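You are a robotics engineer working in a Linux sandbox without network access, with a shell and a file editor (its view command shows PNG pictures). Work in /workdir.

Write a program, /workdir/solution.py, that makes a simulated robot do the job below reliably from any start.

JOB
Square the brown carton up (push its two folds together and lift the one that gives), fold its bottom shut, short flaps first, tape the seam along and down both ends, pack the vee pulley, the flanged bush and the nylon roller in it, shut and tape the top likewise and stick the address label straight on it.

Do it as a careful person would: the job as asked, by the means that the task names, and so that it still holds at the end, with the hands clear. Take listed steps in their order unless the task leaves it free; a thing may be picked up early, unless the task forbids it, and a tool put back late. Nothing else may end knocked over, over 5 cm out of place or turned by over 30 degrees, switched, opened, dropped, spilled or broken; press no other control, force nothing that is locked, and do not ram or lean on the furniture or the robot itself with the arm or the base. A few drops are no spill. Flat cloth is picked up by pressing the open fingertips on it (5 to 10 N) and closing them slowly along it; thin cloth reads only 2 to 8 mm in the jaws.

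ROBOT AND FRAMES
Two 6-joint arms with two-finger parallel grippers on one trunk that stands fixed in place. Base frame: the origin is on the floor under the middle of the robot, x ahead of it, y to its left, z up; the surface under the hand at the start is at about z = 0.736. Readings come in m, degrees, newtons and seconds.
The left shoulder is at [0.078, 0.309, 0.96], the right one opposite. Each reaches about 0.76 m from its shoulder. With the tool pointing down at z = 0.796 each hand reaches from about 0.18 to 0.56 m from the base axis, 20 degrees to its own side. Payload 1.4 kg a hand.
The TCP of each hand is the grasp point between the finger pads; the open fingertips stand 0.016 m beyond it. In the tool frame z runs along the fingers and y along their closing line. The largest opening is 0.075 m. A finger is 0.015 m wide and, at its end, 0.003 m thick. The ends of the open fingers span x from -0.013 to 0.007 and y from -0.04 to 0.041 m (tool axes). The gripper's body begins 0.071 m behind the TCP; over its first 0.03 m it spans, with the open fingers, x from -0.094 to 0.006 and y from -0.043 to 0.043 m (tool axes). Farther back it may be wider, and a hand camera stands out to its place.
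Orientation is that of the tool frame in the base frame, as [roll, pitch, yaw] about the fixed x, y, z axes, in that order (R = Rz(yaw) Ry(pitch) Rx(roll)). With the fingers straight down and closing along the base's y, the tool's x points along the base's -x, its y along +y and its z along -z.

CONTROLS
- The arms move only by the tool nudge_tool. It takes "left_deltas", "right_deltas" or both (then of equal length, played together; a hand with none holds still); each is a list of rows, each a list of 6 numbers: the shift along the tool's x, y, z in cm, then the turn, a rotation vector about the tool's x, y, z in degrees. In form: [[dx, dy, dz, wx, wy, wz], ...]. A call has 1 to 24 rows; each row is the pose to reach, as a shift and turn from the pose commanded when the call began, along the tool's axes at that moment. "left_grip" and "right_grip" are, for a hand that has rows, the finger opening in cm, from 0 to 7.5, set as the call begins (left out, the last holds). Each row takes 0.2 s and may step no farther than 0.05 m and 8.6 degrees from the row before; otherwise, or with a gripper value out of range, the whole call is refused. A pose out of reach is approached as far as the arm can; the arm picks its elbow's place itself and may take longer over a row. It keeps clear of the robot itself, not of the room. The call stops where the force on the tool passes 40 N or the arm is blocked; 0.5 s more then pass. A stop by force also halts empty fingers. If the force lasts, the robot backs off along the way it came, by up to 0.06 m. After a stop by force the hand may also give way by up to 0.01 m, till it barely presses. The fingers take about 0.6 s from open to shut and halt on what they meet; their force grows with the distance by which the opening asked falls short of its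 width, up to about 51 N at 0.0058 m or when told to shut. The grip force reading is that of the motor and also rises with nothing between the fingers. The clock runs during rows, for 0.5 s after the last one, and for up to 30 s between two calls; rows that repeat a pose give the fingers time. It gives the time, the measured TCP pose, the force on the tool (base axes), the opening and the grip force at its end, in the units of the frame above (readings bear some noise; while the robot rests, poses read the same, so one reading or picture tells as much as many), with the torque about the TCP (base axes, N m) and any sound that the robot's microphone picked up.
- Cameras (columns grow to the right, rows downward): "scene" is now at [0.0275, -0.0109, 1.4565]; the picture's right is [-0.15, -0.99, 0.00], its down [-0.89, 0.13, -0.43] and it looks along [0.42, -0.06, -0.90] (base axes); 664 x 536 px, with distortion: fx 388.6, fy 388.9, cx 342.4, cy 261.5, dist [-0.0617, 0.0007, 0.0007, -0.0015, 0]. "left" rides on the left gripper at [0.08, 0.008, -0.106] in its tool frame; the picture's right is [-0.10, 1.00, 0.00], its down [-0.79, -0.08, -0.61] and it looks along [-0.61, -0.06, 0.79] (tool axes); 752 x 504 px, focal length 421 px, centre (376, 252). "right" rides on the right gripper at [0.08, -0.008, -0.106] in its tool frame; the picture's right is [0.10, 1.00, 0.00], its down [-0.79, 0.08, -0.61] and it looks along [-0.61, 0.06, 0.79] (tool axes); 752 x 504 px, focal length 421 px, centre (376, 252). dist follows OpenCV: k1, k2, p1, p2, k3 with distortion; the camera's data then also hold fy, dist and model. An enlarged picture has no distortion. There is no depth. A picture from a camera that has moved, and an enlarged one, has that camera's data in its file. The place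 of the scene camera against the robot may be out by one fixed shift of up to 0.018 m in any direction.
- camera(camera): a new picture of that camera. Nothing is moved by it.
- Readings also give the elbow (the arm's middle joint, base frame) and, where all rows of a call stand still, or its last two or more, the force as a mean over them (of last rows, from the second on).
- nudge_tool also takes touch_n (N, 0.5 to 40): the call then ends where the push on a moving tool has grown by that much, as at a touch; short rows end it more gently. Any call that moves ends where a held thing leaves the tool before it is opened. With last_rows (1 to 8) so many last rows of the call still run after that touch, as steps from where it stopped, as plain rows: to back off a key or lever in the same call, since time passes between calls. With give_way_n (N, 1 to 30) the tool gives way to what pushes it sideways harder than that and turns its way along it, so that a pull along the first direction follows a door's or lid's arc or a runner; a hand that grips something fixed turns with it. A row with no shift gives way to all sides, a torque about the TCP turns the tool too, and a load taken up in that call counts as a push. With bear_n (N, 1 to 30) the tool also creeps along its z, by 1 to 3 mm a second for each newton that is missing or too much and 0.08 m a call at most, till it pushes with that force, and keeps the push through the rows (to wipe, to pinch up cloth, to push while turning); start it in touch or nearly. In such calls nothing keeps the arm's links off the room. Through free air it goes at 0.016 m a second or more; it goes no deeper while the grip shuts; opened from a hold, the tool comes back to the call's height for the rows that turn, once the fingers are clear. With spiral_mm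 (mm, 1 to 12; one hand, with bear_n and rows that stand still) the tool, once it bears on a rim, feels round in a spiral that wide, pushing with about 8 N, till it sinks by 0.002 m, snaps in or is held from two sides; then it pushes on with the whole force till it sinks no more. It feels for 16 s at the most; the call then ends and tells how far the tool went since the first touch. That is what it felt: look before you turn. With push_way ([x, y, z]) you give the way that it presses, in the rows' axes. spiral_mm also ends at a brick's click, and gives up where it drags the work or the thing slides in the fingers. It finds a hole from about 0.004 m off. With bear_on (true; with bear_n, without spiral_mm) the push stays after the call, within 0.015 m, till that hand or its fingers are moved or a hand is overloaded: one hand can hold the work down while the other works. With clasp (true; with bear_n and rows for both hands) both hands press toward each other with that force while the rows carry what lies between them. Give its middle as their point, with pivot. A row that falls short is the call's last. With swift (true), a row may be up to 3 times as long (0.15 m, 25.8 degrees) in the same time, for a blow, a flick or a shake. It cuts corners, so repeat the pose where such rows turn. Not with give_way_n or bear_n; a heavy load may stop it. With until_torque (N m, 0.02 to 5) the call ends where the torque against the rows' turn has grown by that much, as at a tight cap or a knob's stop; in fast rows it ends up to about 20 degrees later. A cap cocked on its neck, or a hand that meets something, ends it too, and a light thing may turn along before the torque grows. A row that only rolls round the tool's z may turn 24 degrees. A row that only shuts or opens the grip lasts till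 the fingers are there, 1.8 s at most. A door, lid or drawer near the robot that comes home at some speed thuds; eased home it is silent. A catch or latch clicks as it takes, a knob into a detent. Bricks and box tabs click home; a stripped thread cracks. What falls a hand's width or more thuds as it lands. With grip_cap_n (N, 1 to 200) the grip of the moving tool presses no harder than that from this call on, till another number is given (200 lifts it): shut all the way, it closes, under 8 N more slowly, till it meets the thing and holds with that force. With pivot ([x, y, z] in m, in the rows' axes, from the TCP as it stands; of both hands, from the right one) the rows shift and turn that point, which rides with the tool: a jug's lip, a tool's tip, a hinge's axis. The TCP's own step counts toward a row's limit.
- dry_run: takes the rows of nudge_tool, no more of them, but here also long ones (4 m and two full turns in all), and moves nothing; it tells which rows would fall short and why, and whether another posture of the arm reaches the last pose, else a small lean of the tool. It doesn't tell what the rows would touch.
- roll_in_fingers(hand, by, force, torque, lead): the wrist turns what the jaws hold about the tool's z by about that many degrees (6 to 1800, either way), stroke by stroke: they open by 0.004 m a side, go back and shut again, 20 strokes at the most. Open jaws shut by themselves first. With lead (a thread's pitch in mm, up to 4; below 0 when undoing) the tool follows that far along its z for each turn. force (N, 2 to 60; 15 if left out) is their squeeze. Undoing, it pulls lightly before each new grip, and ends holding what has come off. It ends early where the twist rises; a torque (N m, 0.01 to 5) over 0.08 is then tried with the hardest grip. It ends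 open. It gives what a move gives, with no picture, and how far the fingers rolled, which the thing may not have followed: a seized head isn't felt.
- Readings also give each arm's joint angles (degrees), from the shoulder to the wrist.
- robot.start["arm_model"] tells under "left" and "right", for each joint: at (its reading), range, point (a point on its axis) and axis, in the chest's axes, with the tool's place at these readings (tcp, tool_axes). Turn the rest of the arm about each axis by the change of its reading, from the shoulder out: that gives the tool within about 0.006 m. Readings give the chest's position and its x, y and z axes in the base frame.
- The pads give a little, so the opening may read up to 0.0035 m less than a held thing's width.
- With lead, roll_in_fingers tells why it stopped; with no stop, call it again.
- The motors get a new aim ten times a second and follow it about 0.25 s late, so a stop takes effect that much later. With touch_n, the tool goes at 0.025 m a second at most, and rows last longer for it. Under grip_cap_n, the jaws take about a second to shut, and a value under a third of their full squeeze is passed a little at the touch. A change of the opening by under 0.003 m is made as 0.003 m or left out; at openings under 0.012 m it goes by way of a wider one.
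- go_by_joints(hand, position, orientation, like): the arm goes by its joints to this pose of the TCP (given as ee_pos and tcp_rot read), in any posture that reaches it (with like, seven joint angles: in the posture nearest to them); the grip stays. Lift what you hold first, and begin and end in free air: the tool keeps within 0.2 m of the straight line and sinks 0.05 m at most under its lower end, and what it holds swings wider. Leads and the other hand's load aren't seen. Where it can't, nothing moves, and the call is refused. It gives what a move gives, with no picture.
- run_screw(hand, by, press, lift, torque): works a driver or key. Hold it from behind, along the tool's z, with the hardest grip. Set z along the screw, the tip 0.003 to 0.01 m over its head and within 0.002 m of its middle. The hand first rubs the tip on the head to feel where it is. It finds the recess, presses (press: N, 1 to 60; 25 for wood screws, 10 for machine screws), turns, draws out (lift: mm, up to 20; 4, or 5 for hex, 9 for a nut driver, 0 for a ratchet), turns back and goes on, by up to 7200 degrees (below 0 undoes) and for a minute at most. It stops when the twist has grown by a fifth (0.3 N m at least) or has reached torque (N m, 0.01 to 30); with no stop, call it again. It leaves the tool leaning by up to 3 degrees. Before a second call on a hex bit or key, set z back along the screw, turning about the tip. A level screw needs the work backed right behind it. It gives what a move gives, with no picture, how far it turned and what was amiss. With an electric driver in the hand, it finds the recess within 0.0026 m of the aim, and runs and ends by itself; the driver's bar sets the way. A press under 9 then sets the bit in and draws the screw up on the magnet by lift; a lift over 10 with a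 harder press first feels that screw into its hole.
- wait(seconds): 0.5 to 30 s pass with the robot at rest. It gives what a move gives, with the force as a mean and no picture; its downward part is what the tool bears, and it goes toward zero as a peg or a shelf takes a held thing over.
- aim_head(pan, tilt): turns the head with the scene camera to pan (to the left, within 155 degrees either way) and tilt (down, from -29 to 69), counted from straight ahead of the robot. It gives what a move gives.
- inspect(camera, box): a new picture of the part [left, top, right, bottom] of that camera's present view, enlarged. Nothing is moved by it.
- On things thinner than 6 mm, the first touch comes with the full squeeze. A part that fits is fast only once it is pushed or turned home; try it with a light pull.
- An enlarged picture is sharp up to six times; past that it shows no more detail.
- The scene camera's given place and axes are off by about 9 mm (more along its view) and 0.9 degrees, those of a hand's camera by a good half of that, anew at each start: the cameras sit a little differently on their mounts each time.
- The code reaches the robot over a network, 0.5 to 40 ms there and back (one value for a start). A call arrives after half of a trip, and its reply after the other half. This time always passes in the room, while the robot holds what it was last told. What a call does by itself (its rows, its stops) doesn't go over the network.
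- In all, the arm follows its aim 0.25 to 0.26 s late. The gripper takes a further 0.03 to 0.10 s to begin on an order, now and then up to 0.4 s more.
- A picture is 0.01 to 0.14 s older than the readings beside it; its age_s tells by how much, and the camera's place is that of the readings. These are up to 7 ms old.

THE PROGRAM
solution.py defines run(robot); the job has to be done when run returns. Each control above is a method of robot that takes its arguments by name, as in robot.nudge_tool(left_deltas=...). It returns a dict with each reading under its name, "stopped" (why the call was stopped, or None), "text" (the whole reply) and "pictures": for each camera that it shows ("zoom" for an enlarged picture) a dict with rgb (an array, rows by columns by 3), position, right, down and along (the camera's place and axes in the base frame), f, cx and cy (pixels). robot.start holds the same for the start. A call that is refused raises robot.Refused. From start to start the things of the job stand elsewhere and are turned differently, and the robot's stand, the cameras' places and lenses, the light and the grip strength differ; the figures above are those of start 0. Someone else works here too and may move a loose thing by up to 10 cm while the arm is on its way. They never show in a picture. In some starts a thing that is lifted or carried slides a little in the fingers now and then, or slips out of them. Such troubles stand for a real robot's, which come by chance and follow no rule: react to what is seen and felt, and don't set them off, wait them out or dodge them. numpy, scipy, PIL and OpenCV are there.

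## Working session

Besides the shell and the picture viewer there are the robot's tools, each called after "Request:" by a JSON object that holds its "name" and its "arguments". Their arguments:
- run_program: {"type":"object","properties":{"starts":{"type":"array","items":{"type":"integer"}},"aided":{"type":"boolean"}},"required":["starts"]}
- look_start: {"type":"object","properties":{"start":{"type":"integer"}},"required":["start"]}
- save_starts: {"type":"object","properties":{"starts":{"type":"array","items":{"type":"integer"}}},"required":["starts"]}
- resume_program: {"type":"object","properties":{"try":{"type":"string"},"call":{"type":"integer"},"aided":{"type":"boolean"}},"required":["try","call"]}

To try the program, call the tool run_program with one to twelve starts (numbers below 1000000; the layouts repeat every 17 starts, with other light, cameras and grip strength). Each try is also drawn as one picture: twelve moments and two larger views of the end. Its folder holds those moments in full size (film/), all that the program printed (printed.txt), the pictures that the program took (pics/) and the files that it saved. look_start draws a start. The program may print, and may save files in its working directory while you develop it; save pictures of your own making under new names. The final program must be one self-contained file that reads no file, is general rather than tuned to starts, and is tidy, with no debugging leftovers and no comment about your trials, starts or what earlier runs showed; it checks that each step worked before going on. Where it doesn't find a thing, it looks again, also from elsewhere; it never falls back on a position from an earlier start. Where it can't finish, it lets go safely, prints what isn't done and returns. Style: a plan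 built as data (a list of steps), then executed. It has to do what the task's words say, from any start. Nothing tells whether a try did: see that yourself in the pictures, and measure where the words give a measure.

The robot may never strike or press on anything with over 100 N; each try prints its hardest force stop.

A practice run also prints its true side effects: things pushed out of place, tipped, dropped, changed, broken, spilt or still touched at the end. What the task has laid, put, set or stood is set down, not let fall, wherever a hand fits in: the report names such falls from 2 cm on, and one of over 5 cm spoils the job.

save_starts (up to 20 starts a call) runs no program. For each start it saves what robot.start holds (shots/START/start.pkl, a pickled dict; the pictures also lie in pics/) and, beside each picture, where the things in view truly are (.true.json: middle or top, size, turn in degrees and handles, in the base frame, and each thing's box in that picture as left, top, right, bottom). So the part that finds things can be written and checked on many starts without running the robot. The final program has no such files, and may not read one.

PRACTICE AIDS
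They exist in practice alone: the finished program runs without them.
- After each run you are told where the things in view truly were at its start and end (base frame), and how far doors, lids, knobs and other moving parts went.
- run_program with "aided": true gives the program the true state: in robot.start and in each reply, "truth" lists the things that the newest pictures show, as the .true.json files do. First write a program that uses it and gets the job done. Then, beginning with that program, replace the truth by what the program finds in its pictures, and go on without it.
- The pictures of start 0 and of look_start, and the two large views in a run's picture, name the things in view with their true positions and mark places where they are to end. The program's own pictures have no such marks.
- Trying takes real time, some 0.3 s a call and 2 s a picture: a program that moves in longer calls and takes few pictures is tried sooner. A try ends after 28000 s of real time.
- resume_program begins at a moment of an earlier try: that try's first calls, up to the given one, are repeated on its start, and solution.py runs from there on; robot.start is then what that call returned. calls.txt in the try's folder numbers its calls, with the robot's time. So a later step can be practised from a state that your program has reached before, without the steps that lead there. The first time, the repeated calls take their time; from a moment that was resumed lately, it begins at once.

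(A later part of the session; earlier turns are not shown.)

```bash
cd /workdir && cat src/motion.py src/job.py
```

```text
# ---------------------------------------------------------------- moving

OPEN = 0.075


class Failed(Exception):
    """A step did not work out."""


def legs(ways, first, last=None):
    """A part of each hand's way."""
    return {hand: way[first:last] for hand, way in ways.items()}


def first_that_works(attempt, choices, trouble):
    for choice in choices:
        try:
            return attempt(*choice)
        except Failed:
            continue
    raise Failed(trouble)


class Hand:
    """One arm's readings and what it was last told.

    `stated` is the arm as the robot believes it to be, `arm` as the cameras show it to be.
    """

    def __init__(self, name, start):
        self.name = name
        self.side = 1 if name == "left" else -1
        self.arm = self.stated = Arm(start["arm_model"][name], np.array(start["chest position"]))
        self.read(start)
        self.aim, self.lead, self.opening = self.q, np.zeros(6), self.gap
        self.carry()

    def carry(self, name=None, load=(), weight=0.0, at=TCP):
        """Note what the hand holds: balls that cover it and where its weight acts, in the tool's axes."""
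        self.holds, self.load, self.burden, self.lay_down = name, list(load), (weight * UP, at), None

    def read(self, reply):
        self.q = np.array(reply[self.name + "_joint angles"], float)[Arm.LIVE]
        self.force = np.array(reply[self.name + "_ft_force"], float)
        self.gap = float(reply[self.name + "_finger_gap"])

    def within(self, q):
        return np.clip(q, *(self.arm.range + [2.5, -2.5]).T)

    def rows(self, track):
        """Rows for nudge_tool that take the aim along the track; each joint is led on by what its friction holds it back."""
        start = last = self.stated.fk(self.aim + self.lead)
        rows = []
        for q in track:
            wanted = np.clip(self.lead + q - self.aim, -Arm.FRICTION, Arm.FRICTION)
            for share in (1, 0.5, 0.25, 0):
                lead = self.lead + share * (wanted - self.lead)
                pose = self.stated.fk(q + lead)
                if np.all(np.array(apart(last, pose)) < [0.049, 8.4]):
                    break
            self.aim, self.lead, last = q, lead, pose
            rows.append(np.r_[100 * start[1].T @ (pose[0] - start[0]), np.degrees(rotvec(start[1].T @ pose[1]))].tolist())
        return rows

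    def place(self, local=TIP):
        p, R = self.arm.fk(self.q)
        return p + R @ local

    def pushing(self, q, force, local=TIP):
        """The aim at which the soft joints stand at q while the tool's point pushes with that force."""
        p, R, points, axes, _ = self.arm.chain(q)
        return q + np.degrees(cross(axes, p + R @ local - points) @ force / Arm.STIFFNESS)

    def balls(self, q=None, room=0.015):
        shape = self.arm.shape(self.opening, self.load)
        centres = self.arm.cover(self.arm.chain(self.q if q is None else q), shape)
        return [ball(c, r + room) for c, r in zip(centres, shape[2])]


class Rig:
    """Both arms, moved by joint angles."""

    def __init__(self, robot):
        self.robot = robot
        self.left, self.right = self.hands = Hand("left", robot.start), Hand("right", robot.start)
        self.sounds = []

    def other(self, hand):
        return self.right if hand is self.left else self.left

    def note(self, reply):
        self.left.read(reply)
        self.right.read(reply)
        self.sounds += [str(reply["heard"])] if reply.get("heard") else []
        return reply

    def wait(self, seconds):
        self.note(self.robot.wait(seconds=seconds))

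    def play(self, tracks, grips=None, **options):
        """Send equally long lists of joint angles, one entry a row."""
        for first in range(0, len(next(iter(tracks.values()))), 24):
            args = dict(options)
            for hand, track in tracks.items():
                args[hand.name + "_deltas"] = hand.rows(track[first:first + 24])
                if grips and hand in grips and first == 0:
                    hand.opening = grips[hand]
                    args[hand.name + "_grip"] = 100 * grips[hand]
            reply = self.note(self.robot.nudge_tool(**args))
            short = [h for h in tracks if any(key.startswith(h.name + " hand out of reach") for key in reply)]
            for hand in tracks:
                if reply["stopped"]:
                    hand.aim, hand.lead = hand.q, np.zeros(6)
                elif hand in short:
                    self.settle(hand)
            slid = re.search(r"row (\d+).*left the tool", reply["stopped"] or "")
            if slid and not any(hand.holds for hand in tracks):
                return self.follow(legs(tracks, first + int(slid.group(1)) - 1), step=0.015)
            if reply["stopped"] or short:
                raise Failed("an arm was stopped" if reply["stopped"] else "an arm fell short")

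    def settle(self, hand):
        """Make the arm's present pose its aim."""
        hand.aim, hand.lead = hand.within(hand.q), np.zeros(6)
        p, R = hand.stated.fk(hand.aim)
        try:
            self.note(self.robot.go_by_joints(hand=hand.name, position=p.tolist(), like=np.insert(hand.aim, 2, 0).tolist(),
                                              orientation=Rot.from_matrix(R).as_euler("xyz", degrees=True).tolist()))
        except self.robot.Refused:
            pass

    def tracks(self, ways, step, swing):
        """Cut lists of joint angles into rows of at most so many metres and degrees; the hands keep in step."""
        legs = max(len(way) for way in ways.values())
        ways = {h: [h.aim] + [h.within(way[min(i, len(way) - 1)]) for i in range(legs)] for h, way in ways.items()}
        tracks = {h: [] for h in ways}
        for i in range(legs):
            n, excess = 1, 1.0
            while True:
                n = int(np.ceil(n * excess))
                part = {h: np.linspace(way[i], way[i + 1], n + 1) for h, way in ways.items()}
                poses = [[h.arm.fk(q) for q in qs] for h, qs in part.items()]
                excess = max(max(d / step, a / swing) for ps in poses for d, a in map(apart, ps, ps[1:]))
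                if excess <= 1:
                    break
            for h in ways:
                tracks[h] += list(part[h][1:])
        return tracks

    def follow(self, ways, step=0.03, swing=7.0, grips=None, rest=0, **options):
        """Go through lists of joint angles, then stand still for `rest` rows."""
        self.play({h: track + track[-1:] * rest for h, track in self.tracks(ways, step, swing).items()}, grips, **options)

    def grip(self, hand, gap, **options):
        self.play({hand: [hand.aim]}, {hand: gap}, **options)

    def plan(self, hand, goals, boxes, gap=None, seed=None, tips=False, **options):
        """Aims for the joints at which the hand meets the goals and pushes with their forces."""
        planner = Planner(hand.arm, hand.arm.shape(hand.opening if gap is None else gap, hand.load, tips), goals, boxes, **options)
        Q = planner.solve(seed)[0]
        miss, depth = planner.faults(Q)
        plan_note(hand, planner, Q, miss, depth)  #D
        if miss > 0.008 or depth > 0.003:
            raise Failed(f"the {hand.name} hand has no room or no reach")
        return np.array([hand.pushing(q, goal.force, goal.local) + hand.pushing(q, *hand.burden) - q for q, goal in zip(Q, goals)])

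    def shifted(self, hand, *shifts):
        """Joint angles that take the hand from where it is by these shifts, keeping its attitude as far as it can."""
        p, R = hand.arm.fk(hand.q)
        goals = [Goal(p + shift, oriented(R, 0.5), local=TCP, weight=1.0) for shift in shifts]
        return [hand.pushing(q, *hand.burden) for q in Planner(hand.arm, hand.arm.shape(0), goals, [ball(-UP, 0)]).solve(hand.q)[0]]

    def routes(self, targets, boxes, gaps):
        """Ways for the hands to go one after the other, in the order given."""
        at, ways = {h: h.q for h in (self.left, self.right)}, {}
        for hand, q in targets.items():
            other = self.other(hand)
            shape = hand.arm.shape(gaps.get(hand, hand.opening), hand.load)
            routers = (Router(hand.arm, shape, boxes + other.balls(at[other], 0.01), hand.q, q, margin) for margin in (0.03, 0.012))
            ways[hand] = next(filter(None, map(Router.solve, routers)), None)
            if ways[hand] is None:
                return None
            at[hand] = q
        return ways

    def travel(self, targets, boxes, grips=None):
        """Take the hands through free air to the given joint angles; fingers shut on setting off and open on arriving."""
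        closing = {h: gap for h, gap in (grips or {}).items() if gap < h.opening}
        opening = {h: gap for h, gap in (grips or {}).items() if gap > h.opening}
        ways = self.routes(targets, boxes, closing)
        if ways is None and len(targets) > 1:
            ways = self.routes(dict(reversed(targets.items())), boxes, closing)
        if ways is None:
            raise Failed("no free way for the arm")
        turns = [ways]
        if len(ways) > 1 and min(self.between(*qs) for qs in zip(*map(self.tracks(ways, 0.03, 8).get, (self.left, self.right)))) < 0.04:
            turns = [{hand: way} for hand, way in ways.items()]
        for moving in turns:
            self.follow(moving, step=0.04, swing=7.0, grips=closing)
        if opening:
            self.play({h: [h.aim] for h in opening}, opening)

    def between(self, left, right):
        """The room between the two arms at these postures."""
        centres, radii = (np.array(part) for part in list(zip(*self.right.balls(right, 0)))[::3])
        return (Obstacles(self.left.balls(left, 0)).gaps(centres).min(axis=1) - radii).min()
# ---------------------------------------------------------------- what the robot knows


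class Job:
    """The robot, and the things on the table as they were last seen.

    `flat` and `upright` are the carton as it is to lie for squaring and to stand for all that follows.
    """

    PARKED = {"left": np.array([-25.0, -10, 100, 60, 90, 0]), "right": np.array([-50.0, -10, 100, 60, 90, 0])}

    def __init__(self, robot):
        self.robot, self.rig = robot, Rig(robot)
        self.eyes = Eyes(self.rig)
        self.table, self.edge, self.drawings, self.things = 0.74, None, [], {}
        self.flat = self.upright = self.gun_home = None

    @property
    def carton(self):
        return self.things["carton"]

    @carton.setter
    def carton(self, carton):
        self.things["carton"] = carton

    def room(self, *but, sunk=0.0):
        """Boxes for the table, the robot's stand, the neighbour's bench and all things but those named or held."""
        fixed = [block([-1, -2, 0], [2, 2, self.table - sunk]), block([-0.2, -0.43, 0], [0.165, 0.43, 0.91]),
                 block([0, 0.38, 0], [2, 2, self.table + 0.07]), block([0.6, 0.38, 0], [2, 2, self.table + 0.3])]
        but += tuple(hand.holds for hand in self.rig.hands)
        return fixed + [b for name, thing in self.things.items() if name not in but for b in thing.boxes()]

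    def inset(self, point):
        """How far a point lies inside the table's edge."""
        return cv2.pointPolygonTest(self.edge, (float(point[0]), float(point[1])), True)

    def park(self, *hands):
        away = {h: self.PARKED[h.name] for h in hands or self.rig.hands if np.abs(h.q - self.PARKED[h.name]).max() > 5}
        if away:
            self.rig.travel(away, self.room())

    def approach(self, ways, gap=None):
        """Bring the hands through free air to where their ways begin."""
        self.rig.travel({hand: way[0] for hand, way in ways.items()}, self.room(), None if gap is None else dict.fromkeys(ways, gap))

    def show(self, hand, point, offset):
        """Aim a hand's camera at a point, from about that offset."""
        place, axes = self.eyes.mounts[hand]
        self.approach({hand: self.rig.plan(hand, [Goal(point + offset, [(axes[:, 2], -unit(offset), 1.0)], local=place)], self.room(), margin=0.03)})

    def back_off(self):
        """Ease off, let go of whatever is not being carried, put down what is, and clear the table."""
        rig = self.rig
        free = [hand for hand in rig.hands if not hand.holds or hand.gap < 0.01]
        for hand in free:
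            hand.carry()
        low = [hand for hand in rig.hands if hand.place()[2] < self.table + 0.3]
        if low:
            rig.follow({hand: rig.shifted(hand, 0 * UP) for hand in low}, step=0.015)
            rig.play({hand: [hand.aim] for hand in low}, {hand: min(OPEN, hand.gap + 0.02) for hand in free})
            out = {hand: -0.05 * hand.arm.fk(hand.q)[1][:, 2] * (hand in free) for hand in low}
            rig.follow({hand: rig.shifted(hand, out[hand] + 0.01 * UP, out[hand] + 0.08 * UP) for hand in low}, step=0.015)
        self.park(*free)
        for hand in rig.hands:
            if hand.holds:
                hand.lay_down()
        self.park()

    def let_go(self, hands, gap=OPEN, rise=0.06):
        self.rig.play({hand: [hand.aim] for hand in hands}, dict.fromkeys(hands, gap))
        self.rig.follow({hand: self.rig.shifted(hand, 0.02 * UP, rise * UP) for hand in hands}, step=0.02)

    def accept(self, name, fit, thing, least=0.6):
        """Take a thing's new place if the picture bears it out."""
        agreement, shown = fit.agreement(thing)
        fit_note(self, name, fit, thing, agreement, shown)  #D
        if agreement < least or shown < 0.25:
            raise Failed(f"the {name} is not to be seen")
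        self.things[name] = thing
        return thing

    def see_carton(self, *guesses, skew=True, flaps=()):
        """Find the carton near one of the guesses, with its skew and the angles of its raised long flaps and of those named."""
        guesses = guesses or [self.carton]
        flaps = list(flaps) + [side for side in (FRONT, BACK) if guesses[0].n[2] > 0.7 and guesses[0].flaps[side] < 70]
        view, colours, arms = self.eyes.sight(guesses[0].centre, 0.62)
        drawn = grown(view.outline(self.drawings), 5) & colours.brown
        fit = Fit((view, solid(colours.brown) & ~drawn, (colours.wood | ~arms) & ~drawn))

        def near(guess):
            def changed(x):
                moved = guess.but(centre=guess.centre + [*x[:2], 0], axes=turn(UP, x[2]) @ guess.axes, skew=max(Carton.FLAT, guess.skew + x[3]))
                return moved.folded(dict(zip(flaps, guess.flaps[flaps] + x[4:]))).resting(self.table)
            return fit.best(changed, [0.015, 0.015, 5, 8 * skew] + [10] * len(flaps))

        return self.accept("carton", fit, max(map(near, guesses), key=fit.score), 0.7)

    def see_gun(self, hand=None):
        """Find the gun by its red hub and handle."""
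        middle = self.things["gun"].foot if "gun" in self.things else None
        view, colours, arms = self.eyes.sight(middle, 0.55, hand)
        chart = Chart(self.table + 0.045, 0.002, y=(0.25, -0.85))
        reds = [oblong(rim) for rim in chart.patches(grown(view.sample(chart.points, colours.red.astype(np.uint8)), 1))[:2]]
        if len(reds) < 2:
            raise Failed("the gun is not to be seen")
        hub, handle = (red[0] for red in sorted(reds, key=lambda red: red[2] / (red[3] + 1e-6)))
        axes = turn(UP, azimuth(hub - handle) - 12.5)
        guess = Gun((hub - axes @ Gun.ROLL) * [1, 1, 0] + self.table * UP, axes)
        fit = Fit((view, colours.red | colours.orange, colours.wood | ~arms))
        return self.accept("gun", fit, fit.best(guess.moved, [0.008, 0.008, 4]))

    def see_label(self):
        """Find the label as a white sheet with the dark feeder round its far end."""
        middle = self.things["label"].at(Label.HEIGHT * UP) if "label" in self.things else None
        view, colours, arms = self.eyes.sight(middle, 0.35)
        shown = ~arms & ~grown(view.outline(self.things["leaflet"].hulls()), 6)
        chart = Chart(self.table + Label.HEIGHT, 0.004, (0.8, 0.3), (0.3, -0.7))
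        white, dark = (view.sample(chart.points, (mask & shown).astype(np.float32)) for mask in (colours.white, colours.light < -0.4))
        middle = chart.point(cv2.minMaxLoc(blur(white, 5) * blur(dark, 11))[3]) - Label.HEIGHT * UP
        fit = Fit((view, solid(colours.white & shown), shown))
        found = [fit.best(Label(middle, turn(UP, yaw)).moved, [0.01, 0.01, 10]) for yaw in (-40, 0, 40)]
        return self.accept("label", fit, max(found, key=fit.score))

    def see_part(self, name, hand=None):
        """Find a part: from the hand or the head where it was, or else anywhere on the table."""
        known = [(self.things[name].foot, 0.14)] if name in self.things else []
        for near, reach in known + [(np.array([0.47, y, self.table]), 0.28) for y in (0.05, -0.45) if not hand]:
            view, colours, _ = self.eyes.sight(near, 2.3 * reach, hand)
            part, score = PARTS[name].spotted(view, colours, near, reach)
            fit_note(self, name, None, part, score, 1)  #D
            if score > 0.6:
                self.things[name] = part
                return part
        raise Failed(f"the {name} is not to be seen")
```

```bash
cd /workdir && cat src/things.py src/survey.py src/plan.py
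```

```text
# ---------------------------------------------------------------- the things

FRONT, RIGHT, BACK, LEFT = range(4)


class Carton:
    """The carton's place and state.

    Its axes run along the seam (u), across it (w) and toward the end that is
    being worked on (n). `skew` is the angle between the front and the left
    wall. `flaps` holds the angles of the four flaps at that end and of the
    four at the other: 0 is open, 90 shut.
    """

    LONG, SHORT, TALL, FLAP, BOARD = 0.21, 0.15, 0.096, 0.075, 0.0035
    FLAT = 2.0

    def __init__(self, centre, axes, skew=90.0, flaps=np.zeros(8)):
        self.centre, self.axes, self.skew, self.flaps = np.array(centre, float), axes, skew, np.array(flaps, float)
        self.u, self.w, self.n = axes.T
        self.rim = self.centre + self.TALL / 2 * self.n
        self.across = self.u * cos(skew) + self.w * sin(skew)

    def but(self, **changes):
        return Carton(**{"centre": self.centre, "axes": self.axes, "skew": self.skew, "flaps": self.flaps, **changes})

    def folded(self, angles):
        """The carton with the flaps that are named at these angles."""
        return self.but(flaps=[angles.get(index, angle) for index, angle in enumerate(self.flaps)])

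    def other_end(self):
        """The same carton, described from its other end."""
        return self.but(axes=self.axes * [-1, 1, -1], skew=180 - self.skew, flaps=self.flaps[[4, 7, 6, 5, 0, 3, 2, 1]])

    def resting(self, height):
        return self.but(centre=self.centre + (height - np.vstack(self.hulls())[:, 2].min()) * UP)

    def wall(self, side):
        """A wall's middle, its inward normal and half its length."""
        sign = 1 if side in (FRONT, LEFT) else -1
        if side in (FRONT, BACK):
            span, inward, length = self.SHORT * self.across, self.w, self.LONG
        else:
            span, inward, length = self.LONG * self.u, cross(self.across, self.n), self.SHORT
        return self.centre - sign * (span + self.BOARD * inward) / 2, sign * inward, length / 2

    def fold(self, sign):
        """The middle of the left (-1) or right (1) of the two edges along which the carton folds flat."""
        return self.centre + sign * (self.LONG * self.u + self.SHORT * self.across) / 2

    def flap(self, index, angle=None):
        """The middle of a flap's crease and the flap's axes: to its free edge, to its inside, along the crease."""
        middle, inward, _ = self.wall(index % 4)
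        out = self.n if index < 4 else -self.n
        angle = self.flaps[index] if angle is None else angle
        axes = [out * cos(angle) + inward * sin(angle), inward * cos(angle) - out * sin(angle), cross(out, inward)]
        return middle + out * (self.TALL / 2 - 0.004 * (index % 2)), np.transpose(axes)

    def boxes(self):
        out = []
        for side in range(4):
            middle, _, half = self.wall(side)
            out.append(box(middle, self.flap(side, 0)[1], [self.TALL / 2, self.BOARD / 2, half]))
            for hinge, axes in (self.flap(side), self.flap(side + 4)):
                out.append(box(hinge + self.FLAP / 2 * axes[:, 0], axes, [self.FLAP / 2, self.BOARD / 2, half]))
        return out

    def hulls(self):
        panels = [corners(*panel) for panel in self.boxes()]
        return [np.vstack(panels[::3])] + panels[1::3] + panels[2::3]


class Thing:
    """A rigid thing with its own origin and axes. Where it stands on the table, its origin lies on the table."""

    def __init__(self, foot, axes=np.eye(3)):
        self.foot, self.axes = np.array(foot, float), axes

    def at(self, points):
        return self.foot + np.asarray(points) @ self.axes.T

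    def placed(self, foot, axes=np.eye(3)):
        thing = copy.copy(self)
        thing.foot, thing.axes = np.array(foot, float), axes
        return thing

    def moved(self, change):
        """The thing shifted along x and y and, if there is a third number, turned by it."""
        return self.placed(self.foot + [*change[:2], 0], turn(UP, sum(change[2:])) @ self.axes)


class Leaflet(Thing):
    """The leaflet on its stand; x runs back from the middle of its lower edge."""

    def hulls(self):
        return [self.at([[x, y, z] for x, z in ((0, 0), (0.15, 0.265)) for y in (-0.21, 0.21)])]

    def boxes(self):
        board = box(self.at([0.075, 0, 0.132]), self.axes @ turn(EY, 29.5), [0.004, 0.21, 0.155])
        return [board, box(self.at([0.15, 0, 0.08]), self.axes, [0.05, 0.21, 0.08])]


class Label(Thing):
    """The address label on its feeder; x runs from the label's free end into the feeder."""

    LENGTH, WIDTH, HEIGHT = 0.1, 0.062, 0.075

    def sheet(self):
        return box(self.at(self.HEIGHT * UP), self.axes, [self.LENGTH / 2, self.WIDTH / 2, 0])

    def feeder(self):
        return box(self.at([0.033, 0, self.HEIGHT / 2]), self.axes, [0.059, 0.06, self.HEIGHT / 2])

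    def hulls(self):
        return [corners(*self.sheet())]

    def boxes(self):
        return [self.sheet(), self.feeder()]


class Part(Thing):
    """One of the things to pack: a stack of (radius, top), the radius of its bore, its colour, and the height at which it is gripped."""

    PADS = np.array([-0.003, 0, 0.006])

    def __init__(self, stack, bore, colour, hold):
        super().__init__(np.zeros(3))
        self.stack, self.colour, self.hold = stack, colour, hold
        self.radius, self.height = stack[0][0], stack[-1][1]
        body = next((radius, top) for radius, top in stack if top > hold)
        self.width, self.circles = 2 * body[0], [body, (bore, self.height)]

    def hulls(self):
        return [self.at(drum(0, radius, top)) for radius, top in self.stack]

    def boxes(self):
        return [box(self.at(self.height / 2 * UP), self.axes, [0.3 * self.radius, 0.3 * self.radius, 0], 0.7 * self.radius)]

    def spotted(self, view, colours, near, reach):
        """The likeliest place of the part within reach of a point that is level with its foot, and how likely it is, up to 1."""
        chart = Chart(near[2], 0.001, *(near[:2, None] + [reach + 0.03, -reach - 0.03]))
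        circles = [roundness(view.sample(chart.points + top * UP, colours.light), radius / chart.step) for radius, top in self.circles]
        coloured = blur(view.sample(chart.points + self.height * UP, getattr(colours, self.colour).astype(np.float32)), 10)
        _, score, _, at = cv2.minMaxLoc((np.mean(circles, axis=0) + np.min(circles, axis=0)) / 2 * np.minimum(3 * coloured, 1))
        return self.placed(chart.point(at)), score


PARTS = {
    "vee pulley": Part([(0.027, 0.018), (0.013, 0.028)], 0.0055, "grey", 0.014),
    "flanged bush": Part([(0.023, 0.005), (0.016, 0.03)], 0.011, "brown", 0.021),
    "nylon roller": Part([(0.022, 0.032)], 0.007, "grey", 0.021),
}


class Gun(Thing):
    """The tape gun as it lies on its side; x runs to its nose."""

    GRIP = np.array([-0.05, -0.018, 0.023])
    ROLL = np.array([0.033, 0.010, 0.029])
    ROLLER = np.array([0.141, -0.050, 0.029])
    MASS = np.array([0.021, -0.005, 0.027])
    WEIGHT, ROLLER_RADIUS, HANDLE = 4.3, 0.012, 0.022
    BALLS = [(point, 0.032) for point in ROLL + 0.026 * RING[::4]] + [((x, -0.018, 0.029), 0.019) for x in (-0.08, -0.11, -0.14)]

    def hulls(self):
        handle = corners([-0.093, -0.018, 0.029], np.eye(3), [0.06, self.HANDLE / 2, 0.016])
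        return [self.at(handle), self.at(drum(self.ROLL - 0.024 * UP, 0.052, 0.048))]

    def boxes(self):
        return [ball(self.at(point), radius) for point, radius in self.BALLS + [(self.ROLLER, 0.03)]]
# ---------------------------------------------------------------- looking round

VIEWPOINTS = {
    "left": [
        [-30, -15, 140, 40, 30, 65], [10, 40, 65, 75, 80, -85], [20, 55, 65, 55, 25, 95],
        [25, 65, 35, 75, 35, 95], [30, 35, 75, 60, 100, 100], [50, 65, 25, 65, 85, 95],
        [65, 10, 130, 0, 120, -90], [75, 10, 135, 35, 155, -105], [75, 65, 40, 65, 145, -85],
    ],
    "right": [
        [-50, 40, 70, 70, 85, -95], [-40, 40, 70, 60, 90, 80], [-20, 25, 105, 70, 25, 95],
        [0, 55, 60, 60, 155, -90], [5, 10, 130, 5, 60, 100], [15, 65, 30, 75, 55, 35],
        [20, 30, 110, 25, 160, -105], [50, 45, 55, 70, 95, -100], [70, -10, 130, 70, 135, -15],
    ],
}


def find_furniture(job):
    """Find the table's edge and the leaflet."""
    view, colours, _ = job.eyes.sight()
    chart = Chart(job.table, 0.003, x=(1.3, 0.1))

    def largest(mask, gap):
        found = chart.patches(grown(grown(view.sample(chart.points, mask.astype(np.uint8)), gap), -gap))
        if not found:
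            raise Failed("the table is not as expected")
        return found[0]

    job.edge = cv2.convexHull(largest(colours.wood & (colours.light > -0.4), -3)[:, :2].astype(np.float32))[:, 0]
    paper = (colours.light > 0.12) & (colours.warmth < -0.04) & (colours.warmth > -0.25)
    rim = largest(grown(grown(solid(paper), -4), 4), 2)
    front = rim[rim[:, 0] < rim[:, 0].min() + 0.15]
    fit = Fit((view, view.outline([rim]) > 0, colours.wood))
    guess = Leaflet([front[:, 0].min() + 0.02, (front[:, 1].min() + front[:, 1].max()) / 2, job.table])
    leaflet = job.accept("leaflet", fit, fit.best(guess.moved, [0.02, 0.02, 8]), 0.3)
    job.drawings = [view.place + view.ray(rim[:, 0]) for rim in rims((colours.warmth > 0.1) & view.outline(leaflet.hulls()))]


def calibrate(job):
    """Show the table to both hands' cameras in several postures, to learn where cameras, fingers and table truly are."""
    rig, eyes = job.rig, job.eyes
    job.park()
    eyes.aim(job.table)
    find_furniture(job)
    chart = Chart(job.table)
    above = np.zeros(chart.points.shape, np.uint8)
    for y in (0.1, -0.55, -0.2):
        view = eyes.look(np.array([0.5, y, job.table]), 0.65)
        inside = view.sample(chart.points, np.ones(view.rgb.shape[:2], np.float32)) > 0.999
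        above[inside] = view.sample(chart.points)[inside]
    shots = {hand: [] for hand in rig.hands}
    for hand in rig.hands:
        for posture in VIEWPOINTS[hand.name]:
            rig.travel({hand: np.array(posture, float)}, job.room(sunk=-0.09), {hand: OPEN})
            rig.wait(0.5)
            shots[hand].append((hand.q, eyes.picture(hand.name)))
        rig.travel({hand: job.PARKED[hand.name]}, job.room(sunk=-0.09))
    job.table = eyes.calibrate(chart, above, shots)


def find_flat_carton(job):
    view, colours, _ = job.eyes.sight()
    chart = Chart(job.table + 0.008, 0.003, (0.85, 0.15), (0.3, -0.8))
    patches = chart.patches(grown(grown(view.sample(chart.points, (colours.brown & ~colours.orange).astype(np.uint8)), -3), 5))
    if not patches:
        raise Failed("the carton is not to be seen")
    middle, yaw, _, _ = oblong(patches[0])
    u = heading(wrap(yaw + 90, 180) - 90)
    return job.see_carton(Carton(middle, frame(cross(u, UP), u), Carton.FLAT), skew=False)


def find_things(job):
    find_furniture(job)
    find_flat_carton(job)
    for _ in ("in the whole picture", "enlarged"):
        job.see_gun()
        job.see_label()
    for name in PARTS:
        job.see_part(name)
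    job.gun_home = job.things["gun"]
    choose_places(job)


def choose_places(job):
    """Decide where the carton is to be squared up and where it is to stand, within both hands' reach and clear of what stays."""
    fixed = Obstacles([b for name in ("leaflet", "label", "gun") for b in job.things[name].boxes()])

    def lack(points, room):
        return np.maximum(room - fixed.gaps(points).min(axis=1), 0).max()

    def flat_cost(flat):
        edges = flat.centre + np.array([[u, 0.02, n] for u in np.linspace(-0.18, 0.18, 5) for n in np.linspace(-0.123, 0.123, 5)]) @ flat.axes.T
        hands = flat.centre + np.array([[-0.26, 0.07, -0.05], [0.26, 0.04, -0.1], [0.26, 0.04, 0], [0.26, 0.04, 0.1]]) @ flat.axes.T
        return 5 * lack(edges, 0.03) + 2 * lack(hands, 0.04) + np.linalg.norm(flat.centre[:2] - [0.43, -0.22])

    def upright(bearing):
        foot = (job.rig.left.arm.point[0] + 0.535 * heading(bearing)) * [1, 1, 0] + job.table * UP
        return Carton(foot, turn(UP, bearing + 5)).resting(job.table)

    def upright_cost(bearing):
        carton = upright(bearing)
        hands = carton.centre + np.array([[0.24, 0, -0.03], [0.12, 0.09, -0.06], [0, 0.16, -0.06], [-0.1, 0.15, -0.06]]) @ carton.axes.T
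        return lack(hands, 0.04) + 3 * max(0, 0.012 - job.inset(carton.fold(-1))) + 0.002 * abs(bearing + 45)

    flats = [Carton([x, y, job.carton.centre[2]], frame(-EX, -EY), Carton.FLAT) for x in np.arange(0.41, 0.46, 0.01) for y in np.arange(-0.28, -0.17, 0.01)]
    job.flat, job.upright = min(flats, key=flat_cost), upright(min(range(-53, -39), key=upright_cost))
    say("places", job.flat.centre, brief(job.upright))  #D
# ---------------------------------------------------------------- the plan

ATTEMPTS = 3
PLAN = [
    ("learn where cameras and fingers are", calibrate),
    ("find the things", find_things),
    ("make room for the carton", make_room),
    ("square the carton up", open_up),
    ("stand it bottom up", stand_up),
    ("set it square", set_square),
    ("lay the tape gun ready", ready_gun),
    ("fold the bottom's short flaps", fold_shorts),
    ("fold the bottom's first long flap", crease_long, FRONT),
    ("fold the bottom's second long flap", crease_long, BACK),
    ("tape the bottom", tape_seam),
    ("turn the carton over", turn_over),
    ("open the top wide", spread_flap),
    ("pack the vee pulley", pack, "vee pulley", 0.068, 45),
    ("pack the flanged bush", pack, "flanged bush", 0.012, 12),
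    ("pack the nylon roller", pack, "nylon roller", -0.044, 8),
    ("fold the top's short flaps", fold_shorts),
    ("fold the top's first long flap", crease_long, FRONT),
    ("fold the top's second long flap", crease_long, BACK),
    ("tape the top", tape_seam),
    ("stick the label on", stick_label),
    ("put the tape gun back", return_gun),
]


def attempt(job, action, *details):
    """Do something; gives what went wrong, if anything did."""
    try:
        action(job, *details)
    except (Failed, job.robot.Refused) as trouble:
        fail_note(job, trouble)  #D
        return trouble
    return None


def run(robot):
    robot, job, first = begin(robot)  #D
    job = Job(robot)  #F
    for index, (what, *step) in enumerate(PLAN):
        if index < first: continue  #D
        if step_note(job, index, what): return  #D
        for _ in range(ATTEMPTS):
            trouble = attempt(job, *step)
            if trouble is None:
                break
            if attempt(job, Job.back_off):
                attempt(job, Job.back_off)
        else:
            print(f"Could not {what}: {trouble}.")  #D
            print(f"Could not {what}: {trouble}. Also not done: {', '.join(later[0] for later in PLAN[index + 1:]) or 'nothing'}.")  #F
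            return
    step_note(job, len(PLAN), "end")  #D
```

```bash
cd /workdir && cat src/flaps.py src/turn.py src/pack.py
```

```text
# ---------------------------------------------------------------- flaps


def pinch_goal(carton, side, along, lean, angle=None, back=0.0, camera=1, force=(0, 0, 0), radius=0.06):
    """The fingers round a flap's free edge, leaning along its crease by that many degrees."""
    hinge, axes = carton.flap(side, angle)
    tool = axes @ frame([-cos(lean), 0, sin(lean)], [0, 0, -camera])
    return Goal(hinge + axes @ [radius, 0, along] - back * tool[:, 2], oriented(tool, 1.0), local=TCP, force=force)


def short_side(hand):
    """A hand's short flap, where along its crease the hand works, and how it leans."""
    return (LEFT, 0.035, -5) if hand.side > 0 else (RIGHT, 0.018, -22)


def short_pinch(carton, hand, **options):
    return pinch_goal(carton, *short_side(hand), camera=-1, **options)


def check_pinch(job, hands):
    if min(hand.gap for hand in hands) < 0.001:
        raise Failed("the fingers missed the flap")


def pinch_shorts(job, hands):
    """Take hold of the short flaps, each with the hand on its side."""
    rig = job.rig
    ways = {h: rig.plan(h, [short_pinch(job.carton, h, back=back) for back in (0.06, 0.0)], job.room("carton"), gap=OPEN) for h in hands}
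    job.approach(ways, OPEN)
    rig.follow(legs(ways, 1), step=0.015)
    rig.follow(legs(ways, 1), grips=dict.fromkeys(hands, 0), grip_cap_n=200)
    check_pinch(job, hands)


def push_goal(carton, hand, angle, inward=1, push=0.0, off=0.0, up=0.0):
    """One finger of the open hand against the short flap on its side, to push it in (1) or out (-1)."""
    side, along, lean = short_side(hand)
    hinge, upright = carton.flap(side, 0)
    axes = carton.flap(side, angle)[1]
    tool = upright @ frame([-cos(lean), 0, sin(lean)], EZ)
    finger = [-0.003, 0.04 * inward * np.sign(tool[:, 1] @ upright[:, 1]), 0.015]
    below_edge = carton.flap(side, inward * max(inward * angle, 20))[1][:, 0] * np.interp(angle, [90, 135], [0.018, 0.03])
    point = hinge + axes @ [carton.FLAP, -0.002 * inward, along] - below_edge + upright @ [up, -off * inward, 0]
    return Goal(point, oriented(tool, 0.6), local=finger, force=push * (inward * axes[:, 1] - 0.25 * UP))


def push_short(job, hand, end, force):
    """Push a short flap round to that angle, while the other hand holds the opposite one."""
    rig, anchor, carton, side = job.rig, job.rig.other(hand), job.carton, short_side(hand)[0]
    start = carton.flaps[side]
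    inward = np.sign(end - start)
    goals = [push_goal(carton, hand, start, inward, off=0.022, up=up) for up in (0.055, 0)] + [push_goal(carton, hand, start, inward)]
    for angle in np.arange(end, start, -20 * inward)[::-1]:
        goals.append(push_goal(carton, hand, angle, inward, force * np.interp(abs(angle - start), [0, 20], [0.5, 1])))
    way = rig.plan(hand, goals, job.room("carton"), gap=OPEN)
    job.approach({hand: way}, OPEN)
    brace = [anchor.pushing(anchor.aim, -0.7 * goal.force * [1, 1, 0] - UP) for goal in goals]
    rig.follow({hand: way[1:], anchor: brace[1:-1] + [anchor.aim]}, step=0.012)
    job.carton = carton.folded({side: end})
    st(job, "pushed")  #D


def spread_flap(job):
    """Bend the near short flap outward, which makes room for the hand."""
    pinch_shorts(job, [job.rig.right])
    push_short(job, job.rig.left, -100, 4)
    job.rig.wait(8)
    job.let_go(job.rig.hands, rise=0.09)
    job.carton = job.carton.folded({LEFT: -60})
    job.park()
    if job.see_carton(flaps=[LEFT]).flaps[LEFT] > -35:
        raise Failed("the flap does not stay open")


def tuck_short(job, hand):
    """Push a short flap in and clamp it to its wall, bent well past shut."""
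    rig, (side, along, _) = job.rig, short_side(hand)
    push_short(job, hand, 130, 5)
    hinge, upright = job.carton.flap(side, 0)
    clamp = Goal(hinge + upright @ [-0.034, 0.014, along], push_goal(job.carton, hand, 0).along, force=-4.5 * UP)
    rig.follow({hand: rig.plan(hand, [clamp], job.room("carton"), seed=hand.q)}, step=0.004, grips={hand: 0.024}, grip_cap_n=20, rest=4)
    st(job, "clamped", True)  #D


def fold_shorts(job):
    left, right = job.rig.hands
    pinch_shorts(job, [right])
    tuck_short(job, left)
    job.let_go([right])
    tuck_short(job, right)
    job.rig.wait(12)
    job.let_go([left, right], 0.055, 0.13)
    job.carton = job.carton.folded({LEFT: 85, RIGHT: 85})
    job.park()
    job.see_carton()


def hold_shorts(job):
    """Keep both short flaps down with the open fingers of the right hand. Gives the hand's way out."""
    rig, right, carton = job.rig, job.rig.right, job.carton
    tool = carton.axes @ frame([0, -sin(8), -cos(8)], -EY)
    stages = (0.11, 0), (0.03, 0), (-0.014, 2)
    goals = [Goal(carton.rim + carton.axes @ [0, -0.042, height], oriented(tool, 0.6), force=-press * UP) for height, press in stages]
    way = rig.plan(right, goals, job.room("carton"), gap=OPEN)
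    job.approach({right: way}, OPEN)
    rig.follow({right: way[1:]}, step=0.015)
    st(job, "holding", True)  #D
    return rig.shifted(right, *np.array([[0, 0.005, 0.03], [0, 0.03, 0.08], [0.06, 0.03, 0.14]]) @ carton.axes.T)


def closing_arc(carton, side, along):
    """Places and forces for a fingertip that comes down on a half shut long flap and presses it flat."""
    def at(angle):
        hinge, axes = carton.flap(side, angle)
        return hinge + axes @ [0.053, -0.003, 0] + along * carton.u

    start = carton.flaps[side]
    return [(at(start) + 0.05 * UP, 0 * UP)] + [(at(start + share * (90 - start)), -10 * share * UP) for share in (0, 0.4, 0.7, 1)]


def hold_front(job, clear_of=()):
    """Press the front long flap flat with the right hand. Gives the hand's way out."""
    rig, right, carton = job.rig, job.rig.right, job.carton
    goals = [fingertip(point, carton.w, 35, -carton.w, force) for point, force in closing_arc(carton, FRONT, 0.075)]
    way = rig.plan(right, goals, job.room("carton") + list(clear_of), gap=0)
    job.approach({right: way}, 0)
    rig.follow({right: way[1:]}, step=0.012)
    st(job, "front down", True)  #D
    return way[-2::-1]


def crease_long(job, side):
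    """Take a long flap by its near end and roll it almost shut, while the right hand keeps down what is in its way."""
    rig, (left, right), carton = job.rig, job.rig.hands, job.carton
    sign, start = 1 if side == BACK else -1, carton.flaps[side]

    def at(angle, press=0.0, back=0.0):
        return pinch_goal(carton, side, -0.091 * sign, 72 * sign, angle, back, sign, -press * UP, 0.044 + back)

    goals = [at(start, back=0.04), at(start), at(start, 4), at(15, 5), at(32, 6), at(50, 7), at(65, 8), at(77, 8), at(65, 3), at(45), at(45, back=0.04)]
    way = rig.plan(left, goals, job.room("carton"), gap=0.02)
    job.approach({left: way}, 0.05)
    rig.follow({left: way[1:2]}, step=0.015)
    rig.grip(left, 0, grip_cap_n=200)
    st(job, "pinched")  #D
    check_pinch(job, [left])
    out = hold_shorts(job) if side == FRONT else hold_front(job)
    rig.follow({left: way[2:5]}, step=0.012, swing=5)
    st(job, "32", True)  #D
    if side == FRONT:
        rig.follow({right: out}, step=0.02)
    rig.follow({left: way[5:8]}, step=0.012, swing=5)
    st(job, "80", True)  #D
    rig.wait(10)
    rig.follow({left: way[8:10]}, step=0.012, swing=5)
    if side == BACK:
        rig.follow({right: out}, step=0.015)
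    rig.grip(left, 0.03)
    rig.follow({left: way[10:]}, step=0.015)
    job.carton = carton.folded({side: 45})
    job.park()
    if job.see_carton().flaps[side] < 30:
        raise Failed("the long flap does not stay bent")


def hold_longs(job):
    """Press the long flaps shut one after the other, and leave the left hand's fingers astride the seam."""
    rig, (left, right), carton = job.rig, job.rig.hands, job.carton
    arc = closing_arc(carton, BACK, -0.045)
    goals = [fingertip(point - 0.022 * carton.w, carton.u, 24, -carton.u, force, 0.6) for point, force in arc + [(arc[-1][0], -19 * UP)]]
    way = rig.plan(left, goals, job.room("carton"), gap=0.04)
    hold_front(job, [b for q in way[:2] for b in left.balls(q, 0.025)])
    job.approach({left: way}, 0.04)
    rig.follow({left: way[1:-1]}, step=0.012)
    st(job, "both down", True)  #D
    rig.follow({left: way[-1:], right: rig.shifted(right, 0.005 * UP, 0.05 * (UP - carton.w + carton.u))}, step=0.012)
    job.carton = carton.folded(dict.fromkeys(range(4), 90))
    job.park(right)
    st(job, "shut", True)  #D
# ---------------------------------------------------------------- turning the carton over


def tip_over(job, place, seam):
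    """Clasp the carton by its long walls and roll it a quarter turn away from the robot."""
    rig, carton = job.rig, job.carton
    level = frame(UP, cross(carton.w, UP))
    swing = wrap(seam - azimuth(level[:, 0]))
    spot = -0.012 * EZ - 0.025 * level[:, 0] @ carton.axes

    def rolled(share, clear):
        axes = turn(UP, share * swing) @ turn(carton.w, 90 * share) @ carton.axes
        return carton.but(centre=carton.centre + share * (place - carton.centre), axes=axes).resting(job.table + clear)

    def at(hand, share, clear, squeeze, out=0.0):
        moved = rolled(share, clear)
        ahead = turn(UP, share * swing) @ level @ [cos(15 + 80 * share), 0, -sin(15 + 80 * share)]
        inward = -hand.side * moved.w
        tool = frame(ahead * cos(38) + inward * sin(38), cross(moved.w, ahead))
        return Goal(moved.centre + moved.axes @ spot - (carton.SHORT / 2 + 0.003 + out) * inward, oriented(tool, 0.3), force=squeeze * inward)

    stages = [(0, 0, 0, 0.035), (0, 0, 0), (0, 0, 7), (0, 0.025, 7)] + [(share, 0.025, 7) for share in (0.25, 0.5, 0.75, 1)]
    stages += [(1, -0.004, 7), (1, 0, 0), (1, 0.005, 0, 0.035)]
    ways = {h: rig.plan(h, [at(h, *stage) for stage in stages], job.room("carton"), gap=0) for h in rig.hands}
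    job.approach(ways, 0)
    rig.follow(legs(ways, 1, 3), step=0.01)
    st(job, "clasped")  #D
    rig.follow(legs(ways, 3, 9), step=0.015, swing=4)
    st(job, "down", True)  #D
    rig.follow(legs(ways, 9), step=0.01)
    job.carton = rolled(1, 0)
    job.park()
    job.see_carton(skew=False)


def turn_over(job):
    goal = job.upright
    tip_over(job, goal.centre, azimuth(goal.u) + 20)
    tip_over(job, goal.centre, azimuth(goal.u))
    job.carton = job.carton.other_end()
# ---------------------------------------------------------------- the parts


def part_goal(part, foot, facing, lean, back=0.0):
    """The left hand round a part, facing that azimuth and leaning back by that many degrees."""
    tool = turn(UP, facing) @ frame([sin(lean), 0, -cos(lean)], -EX)
    return Goal(foot + part.hold * UP - back * tool[:, 2], oriented(tool, 0.8), [(EY, UP, 2.0)], local=Part.PADS)


def way_down(job, name, foot, lean):
    """A way for the open left hand down onto a part that stands there."""
    hand = job.rig.left

    def facing(aside):
        goals = [part_goal(PARTS[name], foot, azimuth(foot - hand.arm.point[0]) + aside, lean, back) for back in (0.08, 0.04, 0)]
        way = job.rig.plan(hand, goals, job.room(name, sunk=0.006), gap=OPEN, tips=True, margin=0.005)
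        if abs(np.degrees(np.arccos(-hand.arm.fk(way[-1])[1][2, 2])) - lean) > 5:
            raise Failed("the wrist does not bend so far")
        return way

    return first_that_works(facing, [(aside,) for aside in (0, 30, -30, 60, -60)], f"the {name} is out of reach")


def pick(job, name, lean):
    rig, hand, part = job.rig, job.rig.left, job.things[name]
    job.approach({hand: way_down(job, name, part.foot, lean)}, OPEN)
    if np.linalg.norm(job.see_part(name, hand).foot - part.foot) > 0.015:
        raise Failed(f"the {name} has been moved")
    way = way_down(job, name, job.things[name].foot, lean)
    rig.follow({hand: way}, step=0.015)
    rig.grip(hand, 0, grip_cap_n=40)
    say("gap", hand.gap)  #D
    if abs(hand.gap - part.width) > 0.005:
        raise Failed(f"the fingers missed the {name}")
    hand.carry(name, [(*Part.PADS, part.radius)])
    hand.lay_down = lambda: put(job, way)
    rig.follow({hand: way[1::-1]}, step=0.02)


def put(job, way):
    """Lower the part along the way, let it go and come back."""
    rig, hand = job.rig, job.rig.left
    job.approach({hand: way})
    if hand.gap < 0.01:
        raise Failed(f"the {hand.holds} has slipped out")
    rig.follow({hand: way[1:]}, step=0.015)
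    part_note(job, hand.holds)  #D
    rig.grip(hand, min(OPEN, hand.gap + 0.014))
    part_note(job, hand.holds)  #D
    hand.carry()
    rig.follow({hand: way[-2::-1]}, step=0.02)


def elbow_room(job, points):
    """How far points on the table lie outside the room that the work on the carton takes."""
    goal = job.upright
    room = [ball(goal.centre - 0.12 * UP, 0.23), ball(goal.centre - 0.12 * UP - 0.17 * goal.u, 0.14)]
    if job.carton.skew < 20:
        room += [box(c.centre, c.axes, [0.18, 0, 0.123], 0.06) for c in (dragged(job.carton, job.flat, share) for share in (0, 0.5, 1))]
    return Obstacles(room).gaps(points).min(axis=-1)


def put_aside(job, name):
    """Move a part to a free spot from which it is easily taken again."""
    spots = Chart(job.table, 0.02, (0.6, 0.24), (0.3, 0)).points.reshape(-1, 3)
    others = Obstacles([b for key, thing in job.things.items() if key not in (name, "carton") for b in thing.boxes()])
    reach = np.linalg.norm((spots - job.rig.left.arm.point[0])[:, :2], axis=1)
    inset = np.array([job.inset(spot) for spot in spots])
    merit = np.min([elbow_room(job, spots), others.gaps(spots + 0.015 * UP).min(axis=1) - 0.06, 3 * (inset - 0.04), 0.5 - reach, reach - 0.27], axis=0)
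    ranked = spots[np.argsort(-np.minimum(merit, 0.005) + 0.02 * inset)[:4]]

    def ways(spot, lean):
        way_down(job, name, job.things[name].foot, lean)
        return spot, lean, way_down(job, name, spot, lean)

    spot, lean, way = first_that_works(ways, [(spot, lean) for spot in ranked for lean in (30, 45, 10, 60)], f"the {name} is out of reach")
    pick(job, name, lean)
    put(job, way)
    job.things[name] = PARTS[name].placed(spot)
    job.see_part(name, job.rig.left)


def make_room(job):
    """Move the parts out of the carton's way, the nearest first."""
    for name in sorted(PARTS, key=lambda name: np.linalg.norm(job.things[name].foot - job.rig.left.arm.point[0])):
        job.park()
        if elbow_room(job, job.see_part(name).foot) < -0.01:
            put_aside(job, name)


def pack(job, name, along, lean):
    """Stand a part on the carton's floor, so far along the seam from the middle."""
    rig, hand = job.rig, job.rig.left
    part = job.see_part(name)
    try:
        way_down(job, name, part.foot, lean)
    except Failed:
        put_aside(job, name)
    pick(job, name, lean)
    carton = job.carton
    floor = carton.centre - (Carton.TALL / 2 - 0.006) * UP
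    stages = [(along - 0.025, 0.2), (along - 0.02, 0.14), (along - 0.008, 0.08), (along, 0.04), (along, 0)]
    goals = [part_goal(part, floor + at * carton.u + height * UP, azimuth(carton.u), lean) for at, height in stages]
    put(job, rig.plan(hand, goals, job.room("carton"), gap=part.width))
    job.things[name] = part.placed(floor + along * carton.u)
    job.park()
    job.see_part(name)
    del job.things[name]
    job.see_carton()
```

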